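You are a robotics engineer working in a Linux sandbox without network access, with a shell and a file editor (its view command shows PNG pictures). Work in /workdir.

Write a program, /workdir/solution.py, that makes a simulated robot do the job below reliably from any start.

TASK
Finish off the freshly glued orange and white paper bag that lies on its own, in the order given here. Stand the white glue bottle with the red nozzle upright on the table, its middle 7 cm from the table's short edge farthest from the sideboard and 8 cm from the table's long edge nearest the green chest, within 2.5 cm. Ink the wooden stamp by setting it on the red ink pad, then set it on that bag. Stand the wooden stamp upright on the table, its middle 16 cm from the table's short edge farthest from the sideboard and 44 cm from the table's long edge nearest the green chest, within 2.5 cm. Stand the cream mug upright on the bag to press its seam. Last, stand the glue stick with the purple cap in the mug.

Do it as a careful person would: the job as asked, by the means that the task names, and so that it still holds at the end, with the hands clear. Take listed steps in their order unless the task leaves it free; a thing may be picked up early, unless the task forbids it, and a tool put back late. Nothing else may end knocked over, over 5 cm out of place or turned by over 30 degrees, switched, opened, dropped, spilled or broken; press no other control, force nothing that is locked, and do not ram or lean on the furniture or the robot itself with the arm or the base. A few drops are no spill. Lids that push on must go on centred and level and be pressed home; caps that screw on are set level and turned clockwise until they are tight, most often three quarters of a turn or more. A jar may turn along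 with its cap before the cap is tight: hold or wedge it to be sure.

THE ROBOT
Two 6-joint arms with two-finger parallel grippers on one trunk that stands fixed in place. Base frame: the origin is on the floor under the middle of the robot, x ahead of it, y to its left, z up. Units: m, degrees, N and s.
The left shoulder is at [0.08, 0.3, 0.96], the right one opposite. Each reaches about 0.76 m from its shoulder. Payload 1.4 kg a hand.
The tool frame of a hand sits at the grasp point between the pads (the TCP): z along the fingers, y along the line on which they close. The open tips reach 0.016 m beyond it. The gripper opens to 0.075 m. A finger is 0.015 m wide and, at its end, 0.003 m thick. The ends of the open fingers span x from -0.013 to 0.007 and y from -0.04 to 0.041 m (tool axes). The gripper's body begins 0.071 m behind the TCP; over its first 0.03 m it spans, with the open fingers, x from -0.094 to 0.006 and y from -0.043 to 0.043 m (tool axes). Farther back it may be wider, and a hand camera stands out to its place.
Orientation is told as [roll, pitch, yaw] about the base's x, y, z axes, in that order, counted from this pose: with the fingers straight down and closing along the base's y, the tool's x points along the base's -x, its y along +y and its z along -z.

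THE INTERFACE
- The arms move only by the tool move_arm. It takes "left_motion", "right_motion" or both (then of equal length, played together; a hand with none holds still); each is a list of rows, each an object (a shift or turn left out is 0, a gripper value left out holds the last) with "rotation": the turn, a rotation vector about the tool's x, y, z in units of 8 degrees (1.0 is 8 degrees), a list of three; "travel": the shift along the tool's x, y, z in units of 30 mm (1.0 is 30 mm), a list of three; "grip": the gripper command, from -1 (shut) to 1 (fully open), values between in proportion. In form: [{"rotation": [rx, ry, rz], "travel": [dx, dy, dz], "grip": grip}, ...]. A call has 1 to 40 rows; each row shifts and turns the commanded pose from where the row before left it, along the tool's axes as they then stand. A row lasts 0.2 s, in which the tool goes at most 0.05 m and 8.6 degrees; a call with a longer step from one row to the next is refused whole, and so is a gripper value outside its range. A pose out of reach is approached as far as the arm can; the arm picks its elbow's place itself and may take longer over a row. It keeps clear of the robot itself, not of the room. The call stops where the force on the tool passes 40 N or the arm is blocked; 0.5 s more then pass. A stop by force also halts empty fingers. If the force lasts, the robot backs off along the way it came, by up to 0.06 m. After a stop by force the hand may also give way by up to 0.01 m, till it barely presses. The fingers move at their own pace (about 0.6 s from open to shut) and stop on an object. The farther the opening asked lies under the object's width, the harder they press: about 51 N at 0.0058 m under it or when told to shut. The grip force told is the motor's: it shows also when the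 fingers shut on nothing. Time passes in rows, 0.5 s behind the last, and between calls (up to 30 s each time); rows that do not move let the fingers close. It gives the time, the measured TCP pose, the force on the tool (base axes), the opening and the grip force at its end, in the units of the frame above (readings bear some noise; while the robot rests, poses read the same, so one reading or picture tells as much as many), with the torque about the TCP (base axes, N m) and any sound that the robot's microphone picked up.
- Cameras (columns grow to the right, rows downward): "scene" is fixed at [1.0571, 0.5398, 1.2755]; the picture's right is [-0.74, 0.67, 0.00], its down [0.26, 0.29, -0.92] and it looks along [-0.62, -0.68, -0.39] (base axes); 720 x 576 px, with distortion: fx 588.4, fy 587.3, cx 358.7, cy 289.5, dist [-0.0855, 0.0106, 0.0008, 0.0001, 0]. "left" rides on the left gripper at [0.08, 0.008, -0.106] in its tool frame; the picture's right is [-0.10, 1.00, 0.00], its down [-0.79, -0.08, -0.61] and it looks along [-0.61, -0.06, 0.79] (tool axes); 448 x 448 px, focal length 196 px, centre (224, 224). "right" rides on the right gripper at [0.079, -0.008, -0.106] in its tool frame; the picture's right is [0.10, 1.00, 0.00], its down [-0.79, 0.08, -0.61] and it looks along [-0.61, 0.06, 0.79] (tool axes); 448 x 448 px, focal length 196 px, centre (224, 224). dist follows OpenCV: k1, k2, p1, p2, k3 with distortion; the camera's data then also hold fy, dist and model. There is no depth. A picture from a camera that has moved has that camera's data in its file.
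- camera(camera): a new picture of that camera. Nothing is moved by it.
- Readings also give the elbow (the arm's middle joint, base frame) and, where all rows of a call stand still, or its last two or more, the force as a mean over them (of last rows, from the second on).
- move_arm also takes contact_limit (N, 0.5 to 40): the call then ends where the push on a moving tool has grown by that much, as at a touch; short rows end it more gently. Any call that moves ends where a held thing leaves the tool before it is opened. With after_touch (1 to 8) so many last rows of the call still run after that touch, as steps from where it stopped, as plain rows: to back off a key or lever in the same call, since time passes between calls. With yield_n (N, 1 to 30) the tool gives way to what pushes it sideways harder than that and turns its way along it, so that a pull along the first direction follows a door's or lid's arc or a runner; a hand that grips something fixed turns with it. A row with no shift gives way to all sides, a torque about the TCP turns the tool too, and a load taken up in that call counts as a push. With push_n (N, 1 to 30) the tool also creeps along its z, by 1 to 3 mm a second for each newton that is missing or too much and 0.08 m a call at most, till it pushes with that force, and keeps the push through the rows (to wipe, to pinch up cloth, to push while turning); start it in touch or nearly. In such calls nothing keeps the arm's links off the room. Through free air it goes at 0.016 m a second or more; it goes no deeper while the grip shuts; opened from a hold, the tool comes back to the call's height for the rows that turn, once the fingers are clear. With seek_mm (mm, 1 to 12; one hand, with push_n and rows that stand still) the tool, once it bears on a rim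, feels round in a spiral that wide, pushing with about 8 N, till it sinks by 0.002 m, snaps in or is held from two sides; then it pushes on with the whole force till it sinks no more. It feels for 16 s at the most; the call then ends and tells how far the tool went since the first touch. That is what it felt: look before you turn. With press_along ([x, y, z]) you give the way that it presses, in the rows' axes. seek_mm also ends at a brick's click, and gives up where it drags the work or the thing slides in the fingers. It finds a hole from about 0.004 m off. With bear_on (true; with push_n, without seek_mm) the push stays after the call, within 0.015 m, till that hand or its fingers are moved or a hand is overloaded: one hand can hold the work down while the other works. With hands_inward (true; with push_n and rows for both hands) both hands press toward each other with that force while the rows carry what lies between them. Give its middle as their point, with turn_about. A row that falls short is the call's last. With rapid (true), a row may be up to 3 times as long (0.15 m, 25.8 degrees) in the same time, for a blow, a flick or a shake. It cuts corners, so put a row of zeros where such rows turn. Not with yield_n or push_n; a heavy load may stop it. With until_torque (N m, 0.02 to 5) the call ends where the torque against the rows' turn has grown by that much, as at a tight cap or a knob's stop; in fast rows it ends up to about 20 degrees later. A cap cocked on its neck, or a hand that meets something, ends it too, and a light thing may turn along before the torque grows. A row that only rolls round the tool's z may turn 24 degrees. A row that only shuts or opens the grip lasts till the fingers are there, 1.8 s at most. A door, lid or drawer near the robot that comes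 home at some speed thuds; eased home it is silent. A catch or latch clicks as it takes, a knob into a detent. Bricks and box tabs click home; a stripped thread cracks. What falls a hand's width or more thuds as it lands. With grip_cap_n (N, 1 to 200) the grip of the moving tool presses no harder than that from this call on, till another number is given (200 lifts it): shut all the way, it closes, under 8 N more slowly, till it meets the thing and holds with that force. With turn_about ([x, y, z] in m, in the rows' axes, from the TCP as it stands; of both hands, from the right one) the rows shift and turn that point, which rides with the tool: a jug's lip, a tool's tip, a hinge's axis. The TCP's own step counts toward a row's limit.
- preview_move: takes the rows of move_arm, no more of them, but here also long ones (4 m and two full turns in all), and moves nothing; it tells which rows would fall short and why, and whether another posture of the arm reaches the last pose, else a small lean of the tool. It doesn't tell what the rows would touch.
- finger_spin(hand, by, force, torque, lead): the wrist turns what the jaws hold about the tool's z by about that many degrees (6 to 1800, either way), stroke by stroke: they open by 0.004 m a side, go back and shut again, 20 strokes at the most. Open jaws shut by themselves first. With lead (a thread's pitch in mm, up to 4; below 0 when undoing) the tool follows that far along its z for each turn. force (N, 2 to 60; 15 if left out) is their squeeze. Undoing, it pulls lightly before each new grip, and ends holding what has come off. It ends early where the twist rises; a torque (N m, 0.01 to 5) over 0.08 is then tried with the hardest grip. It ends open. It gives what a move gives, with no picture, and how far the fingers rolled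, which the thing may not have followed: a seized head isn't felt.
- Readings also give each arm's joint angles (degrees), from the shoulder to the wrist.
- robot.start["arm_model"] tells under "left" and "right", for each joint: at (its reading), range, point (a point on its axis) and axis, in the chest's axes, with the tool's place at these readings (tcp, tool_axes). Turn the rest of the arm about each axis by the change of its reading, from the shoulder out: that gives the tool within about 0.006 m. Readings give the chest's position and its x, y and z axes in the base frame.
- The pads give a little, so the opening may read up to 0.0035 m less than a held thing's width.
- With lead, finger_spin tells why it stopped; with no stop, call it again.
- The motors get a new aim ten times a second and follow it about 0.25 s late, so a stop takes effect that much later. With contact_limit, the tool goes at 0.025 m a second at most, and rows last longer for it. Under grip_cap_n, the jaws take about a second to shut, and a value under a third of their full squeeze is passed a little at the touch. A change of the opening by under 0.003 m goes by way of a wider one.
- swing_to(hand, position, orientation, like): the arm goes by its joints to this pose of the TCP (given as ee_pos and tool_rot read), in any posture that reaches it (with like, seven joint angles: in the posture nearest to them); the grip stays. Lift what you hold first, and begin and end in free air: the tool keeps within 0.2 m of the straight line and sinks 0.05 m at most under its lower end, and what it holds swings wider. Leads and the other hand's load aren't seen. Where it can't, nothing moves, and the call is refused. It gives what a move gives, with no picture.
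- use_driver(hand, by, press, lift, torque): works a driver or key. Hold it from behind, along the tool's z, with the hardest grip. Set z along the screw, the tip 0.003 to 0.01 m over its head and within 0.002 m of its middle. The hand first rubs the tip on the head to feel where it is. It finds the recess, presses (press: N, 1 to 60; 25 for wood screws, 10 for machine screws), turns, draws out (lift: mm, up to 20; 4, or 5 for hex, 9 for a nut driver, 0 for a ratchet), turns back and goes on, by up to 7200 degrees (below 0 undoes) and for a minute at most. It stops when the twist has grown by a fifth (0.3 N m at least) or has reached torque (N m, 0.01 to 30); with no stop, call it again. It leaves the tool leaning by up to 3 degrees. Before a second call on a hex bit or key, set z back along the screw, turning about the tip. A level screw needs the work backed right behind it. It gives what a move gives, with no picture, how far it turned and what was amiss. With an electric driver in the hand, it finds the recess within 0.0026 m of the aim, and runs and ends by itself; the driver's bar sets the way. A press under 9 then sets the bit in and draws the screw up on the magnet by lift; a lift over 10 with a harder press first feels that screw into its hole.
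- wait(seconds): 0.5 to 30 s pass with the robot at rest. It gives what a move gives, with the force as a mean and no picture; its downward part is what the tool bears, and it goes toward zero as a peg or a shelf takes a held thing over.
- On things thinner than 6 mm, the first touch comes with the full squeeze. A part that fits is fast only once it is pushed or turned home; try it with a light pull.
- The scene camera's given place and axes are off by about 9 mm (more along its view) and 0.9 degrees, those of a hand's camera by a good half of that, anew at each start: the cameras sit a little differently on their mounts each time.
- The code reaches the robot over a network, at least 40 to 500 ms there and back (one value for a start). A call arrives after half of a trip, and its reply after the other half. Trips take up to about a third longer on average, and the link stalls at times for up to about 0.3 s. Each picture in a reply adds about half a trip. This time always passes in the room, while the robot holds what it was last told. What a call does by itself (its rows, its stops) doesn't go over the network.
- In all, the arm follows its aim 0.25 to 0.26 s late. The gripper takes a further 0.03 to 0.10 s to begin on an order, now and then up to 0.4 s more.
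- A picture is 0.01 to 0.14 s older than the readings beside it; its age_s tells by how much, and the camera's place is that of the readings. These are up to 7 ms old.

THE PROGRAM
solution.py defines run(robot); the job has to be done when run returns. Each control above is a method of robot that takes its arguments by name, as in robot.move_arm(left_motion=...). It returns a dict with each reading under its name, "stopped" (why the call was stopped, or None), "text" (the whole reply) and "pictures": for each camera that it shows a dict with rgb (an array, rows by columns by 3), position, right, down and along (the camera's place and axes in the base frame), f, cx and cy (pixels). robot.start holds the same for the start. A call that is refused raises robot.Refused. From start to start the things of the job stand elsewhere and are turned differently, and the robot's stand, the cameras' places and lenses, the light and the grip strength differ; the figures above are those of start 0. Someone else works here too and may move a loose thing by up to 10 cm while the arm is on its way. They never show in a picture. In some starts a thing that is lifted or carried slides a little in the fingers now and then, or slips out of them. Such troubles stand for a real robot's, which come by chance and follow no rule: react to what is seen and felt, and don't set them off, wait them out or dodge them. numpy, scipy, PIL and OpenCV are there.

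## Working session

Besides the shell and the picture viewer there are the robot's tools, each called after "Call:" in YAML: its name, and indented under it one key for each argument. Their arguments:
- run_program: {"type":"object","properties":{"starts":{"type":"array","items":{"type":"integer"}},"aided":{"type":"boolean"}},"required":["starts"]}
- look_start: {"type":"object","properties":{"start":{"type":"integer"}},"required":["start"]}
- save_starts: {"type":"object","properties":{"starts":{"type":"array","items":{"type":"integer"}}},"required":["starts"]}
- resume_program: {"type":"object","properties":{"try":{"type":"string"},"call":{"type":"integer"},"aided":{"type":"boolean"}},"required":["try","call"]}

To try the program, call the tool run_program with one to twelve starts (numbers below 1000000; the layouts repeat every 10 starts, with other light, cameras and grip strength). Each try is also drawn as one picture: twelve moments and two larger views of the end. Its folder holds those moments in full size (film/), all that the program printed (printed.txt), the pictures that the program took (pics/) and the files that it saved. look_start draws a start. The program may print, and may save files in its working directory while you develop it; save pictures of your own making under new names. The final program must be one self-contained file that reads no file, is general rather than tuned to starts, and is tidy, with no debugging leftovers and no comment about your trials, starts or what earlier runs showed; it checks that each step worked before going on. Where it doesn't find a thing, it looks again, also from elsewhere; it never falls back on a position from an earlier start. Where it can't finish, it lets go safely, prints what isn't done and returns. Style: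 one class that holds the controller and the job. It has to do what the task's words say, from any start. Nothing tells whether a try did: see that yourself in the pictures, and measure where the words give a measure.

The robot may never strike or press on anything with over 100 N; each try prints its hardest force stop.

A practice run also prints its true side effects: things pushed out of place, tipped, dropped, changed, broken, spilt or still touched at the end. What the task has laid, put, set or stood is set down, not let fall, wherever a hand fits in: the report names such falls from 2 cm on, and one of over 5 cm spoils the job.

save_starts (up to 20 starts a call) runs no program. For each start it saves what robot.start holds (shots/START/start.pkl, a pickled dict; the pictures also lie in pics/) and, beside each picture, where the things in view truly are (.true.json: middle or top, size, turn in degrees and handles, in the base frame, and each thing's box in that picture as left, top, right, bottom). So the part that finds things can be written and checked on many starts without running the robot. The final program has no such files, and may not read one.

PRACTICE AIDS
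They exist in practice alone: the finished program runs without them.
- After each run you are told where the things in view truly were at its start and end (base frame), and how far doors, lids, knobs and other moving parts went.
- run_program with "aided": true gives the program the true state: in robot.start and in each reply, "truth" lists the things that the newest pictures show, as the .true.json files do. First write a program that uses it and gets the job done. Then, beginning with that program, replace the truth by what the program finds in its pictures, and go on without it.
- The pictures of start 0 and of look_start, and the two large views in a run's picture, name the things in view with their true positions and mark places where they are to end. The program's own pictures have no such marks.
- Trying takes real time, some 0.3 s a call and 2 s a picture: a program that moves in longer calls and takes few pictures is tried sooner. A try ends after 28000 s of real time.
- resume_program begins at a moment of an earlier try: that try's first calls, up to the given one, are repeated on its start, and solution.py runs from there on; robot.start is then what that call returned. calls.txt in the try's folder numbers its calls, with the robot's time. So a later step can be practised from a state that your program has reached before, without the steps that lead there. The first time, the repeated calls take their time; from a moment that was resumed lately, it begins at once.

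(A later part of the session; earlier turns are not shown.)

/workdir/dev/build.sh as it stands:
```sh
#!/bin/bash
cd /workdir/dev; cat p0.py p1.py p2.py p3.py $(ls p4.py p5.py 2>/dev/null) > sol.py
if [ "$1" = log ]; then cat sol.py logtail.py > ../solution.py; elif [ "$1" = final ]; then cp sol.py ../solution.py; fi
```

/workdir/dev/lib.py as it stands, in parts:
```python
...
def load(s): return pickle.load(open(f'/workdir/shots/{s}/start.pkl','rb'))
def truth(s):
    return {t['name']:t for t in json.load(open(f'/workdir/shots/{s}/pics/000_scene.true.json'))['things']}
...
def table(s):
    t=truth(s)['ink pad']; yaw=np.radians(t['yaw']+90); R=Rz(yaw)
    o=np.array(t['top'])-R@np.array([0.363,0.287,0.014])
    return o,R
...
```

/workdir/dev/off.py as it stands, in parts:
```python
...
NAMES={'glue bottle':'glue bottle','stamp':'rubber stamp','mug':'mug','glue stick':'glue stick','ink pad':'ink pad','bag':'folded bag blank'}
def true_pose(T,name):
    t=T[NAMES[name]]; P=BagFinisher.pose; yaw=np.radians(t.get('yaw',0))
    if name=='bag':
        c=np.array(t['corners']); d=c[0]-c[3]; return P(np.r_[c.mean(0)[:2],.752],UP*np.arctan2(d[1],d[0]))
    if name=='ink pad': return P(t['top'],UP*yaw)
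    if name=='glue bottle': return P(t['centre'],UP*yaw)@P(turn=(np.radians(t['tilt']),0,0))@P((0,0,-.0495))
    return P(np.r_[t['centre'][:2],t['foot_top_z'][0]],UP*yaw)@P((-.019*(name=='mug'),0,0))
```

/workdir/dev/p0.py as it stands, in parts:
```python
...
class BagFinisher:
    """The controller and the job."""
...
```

View /workdir/start0/pics/000_scene.png

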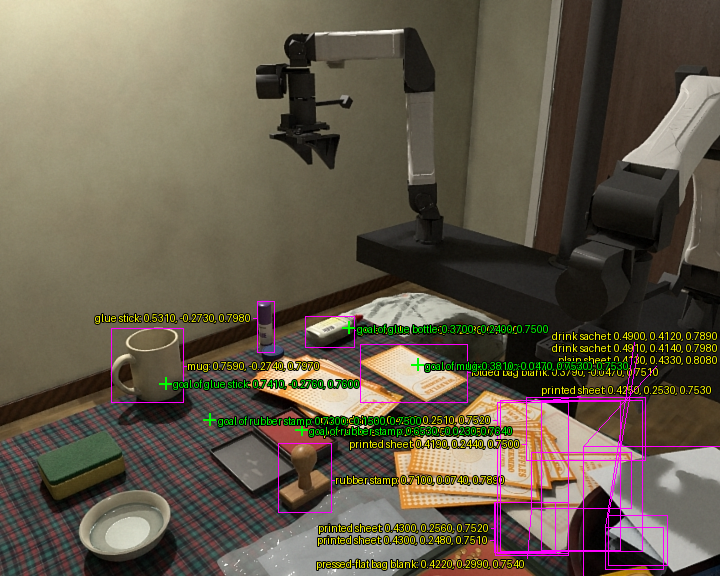

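```bash
cd /workdir; cat dev/lib.py dev/mont.py; python dev/mont.py dev/b.png 4 0.55 $(for s in 0 1 2 3 4 5 6 7 8 9 10 11; do ls shots/$s/pics/*scene.png; done); cat shots/0/pics/*scene.true.json | head -c 3000
```

```text
import numpy as np,cv2,pickle,json
from scipy.spatial.transform import Rotation as Rot
def load(s): return pickle.load(open(f'/workdir/shots/{s}/start.pkl','rb'))
def truth(s):
    return {t['name']:t for t in json.load(open(f'/workdir/shots/{s}/pics/000_scene.true.json'))['things']}
def Rz(a): c,s=np.cos(a),np.sin(a); return np.array([[c,-s,0],[s,c,0],[0,0,1]])
def table(s):
    t=truth(s)['ink pad']; yaw=np.radians(t['yaw']+90); R=Rz(yaw)
    o=np.array(t['top'])-R@np.array([0.363,0.287,0.014])
    return o,R
class Cam:
    def __init__(s,p):
        s.p=np.array(p['position'],float); R=np.array([p['right'],p['down'],p['along']],float).T
        u,_,v=np.linalg.svd(R); s.R=u@v
        s.f=p['f']; s.fy=p.get('fy',s.f); s.cx=p['cx']; s.cy=p['cy']; s.d=np.array(p.get('dist',[0]*5),float); s.rgb=p.get('rgb')
    def proj(s,X):
        q=(np.asarray(X)-s.p)@s.R; z=np.maximum(q[...,2],1e-4); x=q[...,0]/z;y=q[...,1]/z
        r=np.minimum(x*x+y*y,2); k1,k2,p1,p2,k3=s.d; g=1+k1*r+k2*r*r+k3*r**3
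        return np.stack([s.f*(x*g+2*p1*x*y+p2*(r+2*x*x))+s.cx, s.fy*(y*g+p1*(r+2*y*y)+2*p2*x*y)+s.cy],-1)
def ortho(c,o,R,x0,x1,y0,y1,res,z=0):
    X,Y=np.meshgrid(np.arange(x0,x1,res),np.arange(y0,y1,res),indexing='ij')
    P=np.stack([X,Y,np.full_like(X,z)],-1)@R.T+o
    uv=c.proj(P).astype(np.float32)-0.5
    return cv2.remap(np.ascontiguousarray(c.rgb),uv[...,0],uv[...,1],cv2.INTER_CUBIC)
import sys,cv2,numpy as np
def mont(files,out,cols,scale=1.0):
    ims=[cv2.imread(f) if isinstance(f,str) else f for f in files]
    ims=[cv2.resize(i,None,fx=scale,fy=scale,interpolation=cv2.INTER_AREA if scale<1 else cv2.INTER_CUBIC) for i in ims]
    h=max(i.shape[0] for i in ims);w=max(i.shape[1] for i in ims)
    rows=(len(ims)+cols-1)//cols
    M=np.zeros((rows*h,cols*w,3),np.uint8)
    for k,i in enumerate(ims):
        M[k//cols*h:k//cols*h+i.shape[0],k%cols*w:k%cols*w+i.shape[1]]=i
    cv2.imwrite(out,M)
if __name__=='__main__':
    mont(sys.argv[4:],sys.argv[1],int(sys.argv[2]),float(sys.argv[3]))
{"time_s": 0.0, "things": [{"name": "glue bottle", "centre": [0.403, -0.238, 0.765], "size": [0.053, 0.03, 0.099], "yaw": -87.0, "tilt": 90, "foot_top_z": [0.75, 0.78], "box": [305, 316, 354, 347]}, {"name": "rubber stamp", "centre": [0.71, 0.074, 0.789], "size": [0.062, 0.032, 0.078], "yaw": 0.0, "tilt": 0, "foot_top_z": [0.75, 0.828], "handles": [[0.71, 0.074, 0.811]], "box": [278, 443, 331, 512]}, {"name": "ink pad", "top": [0.653, -0.023, 0.764], "size": [0.096, 0.058], "yaw": -90.0}, {"name": "folded bag blank", "centre": [0.379, -0.047, 0.751], "corners": [[0.437, 0.035, 0.75], [0.334, 0.038, 0.75], [0.33, -0.125, 0.75], [0.433, -0.128, 0.75]], "top_z": 0.752, "own_corners": [[0.348, 0.037, 0.751], [0.345, -0.112, 0.751], [0.33, -0.125, 0.751], [0.334, 0.038, 0.751]], "lies_open":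 0.49, "box": [360, 344, 467, 402]}, {"name": "mug", "centre": [0.759, -0.274, 0.797], "size": [0.116, 0.078, 0.095], "yaw": 8.0, "tilt": 0, "foot_top_z": [0.75, 0.845], "handles": [[0.812, -0.266, 0.805]], "box": [111, 328, 183, 402]}, {"name": "glue stick", "centre": [0.531, -0.273, 0.798], "size": [0.025, 0.024, 0.097], "yaw": 109.0, "tilt": 0, "foot_top_z": [0.75, 0.847], "box": [257, 301, 274, 352]}, {"name": "pressed-flat bag blank", "centre": [0.422, 0.299, 0.754], "corners": [[0.517, 0.281, 0.754], [0.398, 0.392, 0.754], [0.328, 0.317, 0.754], [0.447, 0.206, 0.754]], "top_z": 0.754, "own_corners": [[0.517, 0.281, 0.754], [0.398, 0.392, 0.754], [0.328, 0.317, 0.754], [0.447, 0.206, 0.754]], "lies_open": 1.0, "box": [531, 452, 631, 508]}, {"name": "printed sheet", "centre": [0.425, 0.253, 0.753], "corners": [[0.552, 0.343, 0.752], [0.326, 0.372, 0.753], [0.298, 0.164, 0.753], [0.524, 0.134, 0.752]], "top_z": 0.753, "own_corners": [[0.326, 0.372, 0.753], [0.298, 0.164, 0.753], [0.524, 0.134, 0.752], [0.552, 0.343, 0.752]], "lies_open": 1.0, "box": [541, 401, 620, 550]}, {"name": "printed sheet", "centre": [0.426, 0.252, 0.753], "corners": [[0.552, 0.343, 0.753], [0.326, 0.371, 0.753], [0.3, 0.162, 0.753], [0.526, 0.134, 0.753]], "top_z": 0.753, "own_corners": [[0.326, 0.371, 0.753], [0.3, 0.162, 0.753], [0.526, 0.134, 0.753], [0.552, 0.343, 0.753]], "lies_open": 1.0, "box": [500, 400, 642, 551]}, {"name": "printed sheet", "centre": [0.43, 0.256, 0.752], "corners": [[0.558, 0.343, 0.751], [0.333, 0.377, 0.752], [0.302, 0.169, 0.752], [0.527, 0.136, 0.752]], "top_z": 0.752, "own_corners": [[0.333, 0.377, 0.752], [0.302, 0.169, 0.752], [0.527, 0.136, 0.752], [0.558, 0.343, 0.751]], "lies_open": 1.0, "box": [495, 502, 568, 555]}, {"name": "printed sheet", "centre": [0.428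, 0.251, 0.752], "corners": [[0.553, 0.343, 0.752], [0.327, 0.369, 0.752], [0.303, 0.16, 0.752], [0.529, 0.134, 0.752]], "top_z": 0.752, "own_corners": [[0.327, 0.369, 0.752], [0.303, 0.16, 0.752], [0.529, 0.134, 0.752], [0.553, 0.343, 0.752]], "lies_open": 1.0, "box": [497, 402, 568, 553]}, {"name": "printed sheet", "centre": [0.43, 0.248, 0.751], "corners": [[0.558, 0.336, 0.751], [0.332, 0.368,
```

View /workdir/dev/b.png

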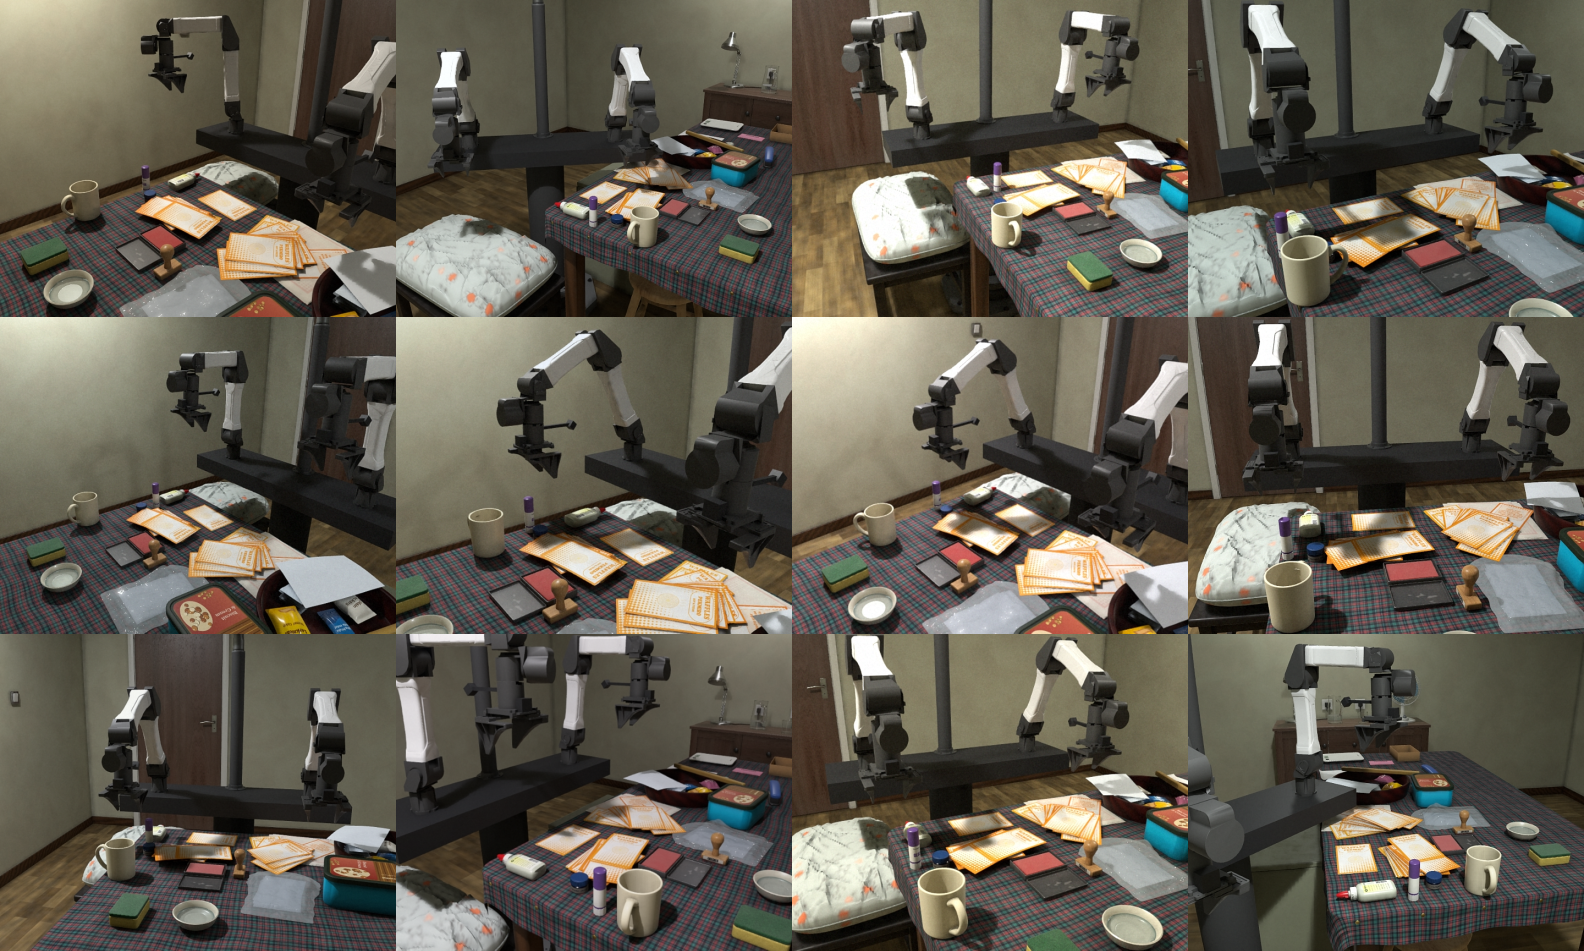

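```bash
cd /workdir/dev; ./build.sh; time python t1.py; python - <<'E'
from off import *
np.set_printoptions(precision=3)
for s in range(20):
    T=truth(s); o,R=table(s); st=load(s)
    f=lambda n:(R.T@(true_pose(T,n)[:3,3]-o))[:2] if NAMES[n] in T else None
    print(s,o[:2],'mug',true_pose(T,'mug')[:2,3] if 'mug' in T else None,T.get('mug',{}).get('yaw'),'stamp',true_pose(T,'stamp')[:2,3],'stick',true_pose(T,'glue stick')[:2,3] if 'glue stick' in T else None,'L',st['left_ee_pos'],'R',st['right_ee_pos'])
E
```

```text
clarity [15.8 12.5 26.7 17.5 14.3 11.1 12.1  0.2  0.2 14.6] matched 10 10.4
scene [-1.2  8.1  7.7] [-0.4  0.2  0.1]
left [ 1.2  0.4  0.1  1.7  1.5 -0.4  0.   0.   0.3 -0. ] [-1.6  0.4 -0.1] mount [-1.   0.6  3.6] [ 0.3 -0.2 -0.1]
right [ 1.1 -0.   0.5 -0.7  1.1 -1.3 -0.   0.   0.5  0. ] [0.5 0.8 0.2] mount [ 4.7 -1.4 -2.3] [-0. -0.  0.]
   53 [ 0.5 -0.1  0.2] [-0.1 -0.   0. ];   57 [ 0.   0.1 -1.1] [-0.  -0.1 -0.3];   53 [ 0.5 -0.7 -0. ] [-0.2 -0.1  0. ];   79 [ 0.4  1.  -1.2] [0.4 0.1 0.1];   84 [-0.4  1.   0.3] [-0.1 -0.1  0.3];   43 [-0.3 -0.2  0.1] [ 0.1 -0.1 -0. ];   95 [-0.5 -0.2 -0.3] [-0.1  0.1  0. ];   75 [-0.1 -0.8  0.3] [ 0. -0.  0.];   41 [-0.1  0.7  0.5] [-0.  -0.1  0.1];   62 [-0.1 -0.9  0.9] [-0.  -0.  -0.2];
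table [-3. 10.  0.] 0.0 222.1 2.8
glue stick [0.55, 0.2, 0.24, 0.24, 0.17, 0.11, 0.11] [-2.6  4.5  1. ] [-0.   0.  75.9] 0.9
glue bottle [0.35, 0.41, 0.43, 0.3, 0.4, 0.58, 0.39] [-4.8 -8.1  4.3] [89.4 -1.8 -2.6] 1.7
stamp [0.81, 0.41, 0.29, 0.24, 0.28, 0.41, 0.36] [-6.7  6.3  0.6] [0.1 0.  3.1] 1.4
mug [0.91, 0.95, 0.52, 0.96, 0.5, 0.36, 0.35] [-5.   8.2  1.7] [   0.     0.  -177.1] 2.2
ink pad [0.94, 0.87, 0.66] [-9.   2.4 -0.1] [   0.1   -0.  -179.2] 0.2
bag [0.98, 0.56, 0.61, 0.64] [-5.6  1.5  1.3] [ 0.4 -0.3  0.6] 0.4
clarity [16.2  2.3  8.5  0.3 15.2 12.6 16.5  2.1  9.  13.7] matched 10 10.0
scene [22.6  5.7 -3.8] [-0.2 -0.7  0.5]
left [-0.2  0.2  0.5  0.5 -1.   0.2  0.   0.   0.3 -0. ] [-0.7 -0.9  0.3] mount [ 5.2 -1.5 -2.1] [-0.1 -0.1  0.1]
right [ 1.   0.   0.1 -0.2  1.7  2.1  0.   0.1  0.6  0.2] [ 0.8  0.8 -0.6] mount [-1.7  3.5 -0.2] [-0.3 -0.   0.2]
   99 [-0.4 -1.1 -2. ] [0.1 0.1 0. ];   49 [-0.3 -1.   0.3] [-0.1  0.   0.1];   95 [-0.7  1.7  0.1] [-0.1 -0.3 -0.1];   66 [ 1.9  0.4 -0.5] [ 0.4 -0.   0.2];   97 [-1.6 -0.3  1. ] [-0.1 -0.1 -0.2];   67 [-0.9 -0.4  0.4] [ 0.  -0.  -0.3];   33 [ 0.9  0.3 -0.1] [-0.1 -0.2 -0. ];   22 [-0.5 -0.5  0.4] [ 0.1  0.  -0.1];   24 [-0.2  0.  -0.3] [-0.1 -0.1  0. ];   45 [ 1.2  0.7 -0.2] [0.1 0.3 0.1];
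table [765.9  12.2   0. ] 90.6 150.0 2.7
glue stick [0.36, 0.2, 0.22, 0.24, 0.2, 0.14, 0.05] [-5.7  4.   0.2] [ -0.   -0.  -29.8] 0.8
glue bottle [0.31, 0.34, 0.36, 0.4, 0.31, 0.26, 0.35] [131.5 154.9  -0.8] [  0.5   2.4 -42.5] 1.6
stamp [0.65, 0.35, 0.18, 0.32, 0.21, 0.42, 0.18] [-8.1  2.6 -0.1] [ 0.   0.  -1.5] 1.4
mug [0.48, 0.81, 0.52, 0.55, 0.79, 0.41, 0.79] [-7.7  4.3  1.4] [ 0.  -0.  32.7] 2.0
ink pad [0.85, 0.69, 0.52] [-11.5   0.7   0.3] [   0.2    0.  -179.9] 0.2
bag [0.53, 0.66, 0.69, 0.66] [159.3 -35.1   0.9] [ -0.   -0.  -85.2] 0.4
0 [ 0.29 -0.31] mug [ 0.74  -0.277] 8.0 stamp [0.71  0.074] stick [ 0.531 -0.273] L [0.3977, 0.3028, 0.8853] R [0.2159, -0.5023, 1.0344]
1 [ 0.459 -0.049] mug [0.679 0.259] -50.0 stamp [0.513 0.534] stick [0.568 0.128] L [0.3963, 0.3031, 0.886] R [0.3972, -0.3004, 0.8842]
2 [ 0.24 -0.26] mug [ 0.655 -0.218] -1.0 stamp [0.642 0.116] stick [ 0.374 -0.124] L [0.3063, 0.2979, 1.0334] R [0.2315, -0.4861, 1.0337]
3 [ 0.24 -0.36] mug [ 0.593 -0.333] 85.0 stamp [0.6  0.02] stick [ 0.451 -0.341] L [0.3946, 0.301, 0.8878] R [0.3964, -0.3025, 0.884]
4 [ 0.29 -0.36] mug [ 0.735 -0.325] 19.0 stamp [0.675 0.018] stick [ 0.488 -0.274] L [0.3033, 0.3003, 1.033] R [0.2764, -0.2817, 1.0346]
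5 [ 0.24 -0.26] mug [ 0.635 -0.191] -78.0 stamp [0.629 0.111] stick [ 0.503 -0.225] L [0.3939, 0.3011, 0.8914] R [0.397, -0.2994, 0.8844]
6 [ 0.24 -0.31] mug [ 0.711 -0.242] -40.0 stamp [0.66  0.063] stick [ 0.496 -0.281] L [0.3978, 0.301, 0.8855] R [0.3971, -0.3002, 0.8843]
7 [ 0.24 -0.31] mug [ 0.707 -0.258] 162.0 stamp [0.704 0.064] stick [ 0.49  -0.283] L [0.3982, 0.3015, 0.8852] R [0.3971, -0.3007, 0.8845]
8 [ 0.19 -0.31] mug [ 0.615 -0.247] -94.0 stamp [0.547 0.072] stick [ 0.396 -0.237] L [0.3995, 0.3004, 0.8851] R [0.3978, -0.3004, 0.8843]
9 [ 0.24 -0.31] mug [ 0.658 -0.244] -80.0 stamp [0.706 0.068] stick [ 0.581 -0.257] L [0.3061, 0.2999, 1.0334] R [0.2668, -0.1974, 1.0347]
10 [ 0.29 -0.31] mug [ 0.74  -0.277] 8.0 stamp [0.71  0.074] stick [ 0.531 -0.273] L [0.3975, 0.301, 0.8856] R [0.3976, -0.297, 0.8845]
11 [ 0.459 -0.049] mug [0.679 0.259] -50.0 stamp [0.513 0.534] stick [0.568 0.128] L [0.2752, 0.3593, 1.0338] R [0.3975, -0.3026, 0.8843]
12 [ 0.24 -0.26] mug [ 0.655 -0.218] -1.0 stamp [0.642 0.116] stick [ 0.374 -0.124] L [0.3987, 0.297, 0.8858] R [0.3986, -0.3029, 0.8845]
13 [ 0.24 -0.36] mug [ 0.592 -0.333] 85.0 stamp [0.6  0.02] stick [ 0.451 -0.341] L [0.3045, 0.3003, 1.0335] R [0.2818, -0.2745, 1.0347]
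14 [ 0.29 -0.36] mug [ 0.735 -0.325] 19.0 stamp [0.675 0.018] stick [ 0.488 -0.274] L [0.394, 0.2975, 0.8907] R [0.3979, -0.2985, 0.8844]
15 [ 0.24 -0.26] mug [ 0.635 -0.191] -78.0 stamp [0.629 0.111] stick [ 0.503 -0.225] L [0.3939, 0.3002, 0.8906] R [0.3967, -0.3028, 0.8845]
16 [ 0.24 -0.31] mug [ 0.711 -0.242] -40.0 stamp [0.66  0.063] stick [ 0.496 -0.281] L [0.3979, 0.3009, 0.8853] R [0.3971, -0.3002, 0.8843]
17 [ 0.24 -0.31] mug [ 0.707 -0.258] 162.0 stamp [0.704 0.064] stick [ 0.49  -0.283] L [0.3979, 0.3014, 0.8853] R [0.3971, -0.2975, 0.8846]
18 [ 0.19 -0.31] mug [ 0.615 -0.247] -94.0 stamp [0.547 0.072] stick [ 0.396 -0.237] L [0.3086, 0.3022, 1.0329] R [0.2608, -0.2062, 1.0344]
19 [ 0.24 -0.31] mug [ 0.658 -0.244] -80.0 stamp [0.706 0.068] stick [ 0.581 -0.257] L [0.3977, 0.2994, 0.885] R [0.3973, -0.2975, 0.8842]
real	0m39.571s
user	0m38.945s
sys	0m1.900s
```

```bash
cd /workdir/dev; python - <<'E'
from off import *
log=pickle.load(open('/workdir/runs/004_start7/log.pkl','rb'))
B=BagFinisher(Record(start=log[0]))
for a in B.arms.values(): print(np.degrees(a.limits).T, a.base, a.shoulder,a.upper,a.fore,a.wrist,a.tcp)
print([k for k in log[3]]); print(log[3]['text'][:1500] if 'text' in log[3] else '')
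print(json.load(open('/workdir/shots/0/pics/000_scene.true.json')).keys())
for s in (0,1,2,7,8):
    print(s,[(t['name'],t.get('centre',t.get('top'))) for t in truth(s).values() if t['name'] not in NAMES.values()])
E
cat /workdir/runs/004_start7/calls.txt | head -5; ls /workdir/runs/004_start7 /workdir/runs/003_start7
```

```text
[[-148.  -88.    2.  -88.    2. -118.]
 [ 173.  118.  175.   88.  178.  118.]] [0.1 0.3 1. ] 0.020000000000000004 0.26403554684928315 0.25220882220889895 0.07401043312624572 [0.  0.  0.2]
[[-148.  -88.    2.  -88.    2. -118.]
 [ 173.  118.  175.   88.  178.  118.]] [ 0.1 -0.3  1. ] 0.02000024786302571 0.2639932196098983 0.25227054921254677 0.07400790456756225 [ 0.  -0.   0.2]
['stopped', 'text', 't', 'left_ee_pos', 'left_tool_rot', 'left_force', 'left_ft_torque', 'left_grip_width', 'left_finger_force', 'left_joint angles', 'left_elbow', 'right_ee_pos', 'right_tool_rot', 'right_force', 'right_ft_torque', 'right_grip_width', 'right_finger_force', 'right_joint angles', 'right_elbow', "right joints allow a turn about the tool's z of", 'chest position', 'chest axes', 'pictures', 'tag']
t: 6.8
left_ee_pos: [0.3982, 0.3016, 0.8852]
left_tool_rot: [0.4, -0.3, -0.3]
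left_force: [-0.1, -0.1, -0.2]
left_ft_torque: [0.0, 0.01, 0.03]
left_grip_width: 0.0751
left_finger_force: 0.0
left_joint angles: [0.0, 26.7, 0.0, 93.2, 59.8, 90.4, -0.3]
left_elbow: [0.1992, 0.3002, 1.1961]
right_ee_pos: [0.3256, -0.15, 0.8536]
right_tool_rot: [-0.1, 0.7, -0.2]
right_force: [-2.7, -1.5, -0.1]
right_ft_torque: [0.02, 0.07, 0.05]
right_grip_width: 0.0751
right_finger_force: 0.0
right_joint angles: [25.7, 22.3, 0.0, 107.5, 50.9, 89.8, 25.9]
right_elbow: [0.168, -0.2481, 1.2041]
right joints allow a turn about the tool's z of: [90.0, -150.0]
chest position: [-0.0002, -0.0001, 0.9599]
chest axes: [[1.0, 0.0, 0.0], [0.0, 1.0, 0.0], [0.0, 0.0, 1.0]]
dict_keys(['time_s', 'things'])
0 [('pressed-flat bag blank', [0.422, 0.299, 0.754]), ('printed sheet', [0.419, 0.244, 0.75]), ('plain sheet', [0.413, 0.433, 0.808]), ('drink sachet', [0.49, 0.412, 0.789])]
1 [('top bag of the finished pile', [0.455, 0.325, 0.771]), ('second bag of the finished pile', [0.458, 0.32, 0.77]), ('pressed-flat waffle bag', [0.47, 0.28, 0.759])]
2 [('printed sheet', [0.38, 0.306, 0.752]), ('pressed-flat bag blank', [0.409, 0.239, 0.76]), ('plain sheet', [0.363, 0.483, 0.808])]
7 [('pressed-flat bag blank', [0.42, 0.206, 0.761]), ('printed sheet', [0.369, 0.244, 0.75]), ('drink sachet', [0.44, 0.412, 0.789]), ('plain sheet', [0.363, 0.433, 0.808])]
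8 [('drink sachet', [0.389, 0.414, 0.781]), ('jar lid', [0.453, -0.219, 0.775]), ('pressed-flat bag blank', [0.37, 0.206, 0.761]), ('printed sheet', [0.328, 0.251, 0.752]), ('balm jar', [0.453, -0.219, 0.764])]
1 1.6 s move_arm
2 2.1 s camera
3 4.0 s move_arm
4 4.6 s camera
5 6.8 s move_arm
/workdir/runs/003_start7:
calls.txt
film
film.png
log.pkl
pics
printed.txt
solution.py

/workdir/runs/004_start7:
calls.txt
film
film.png
log.pkl
pics
poses.pkl
poses2.pkl
printed.txt
solution.py
```

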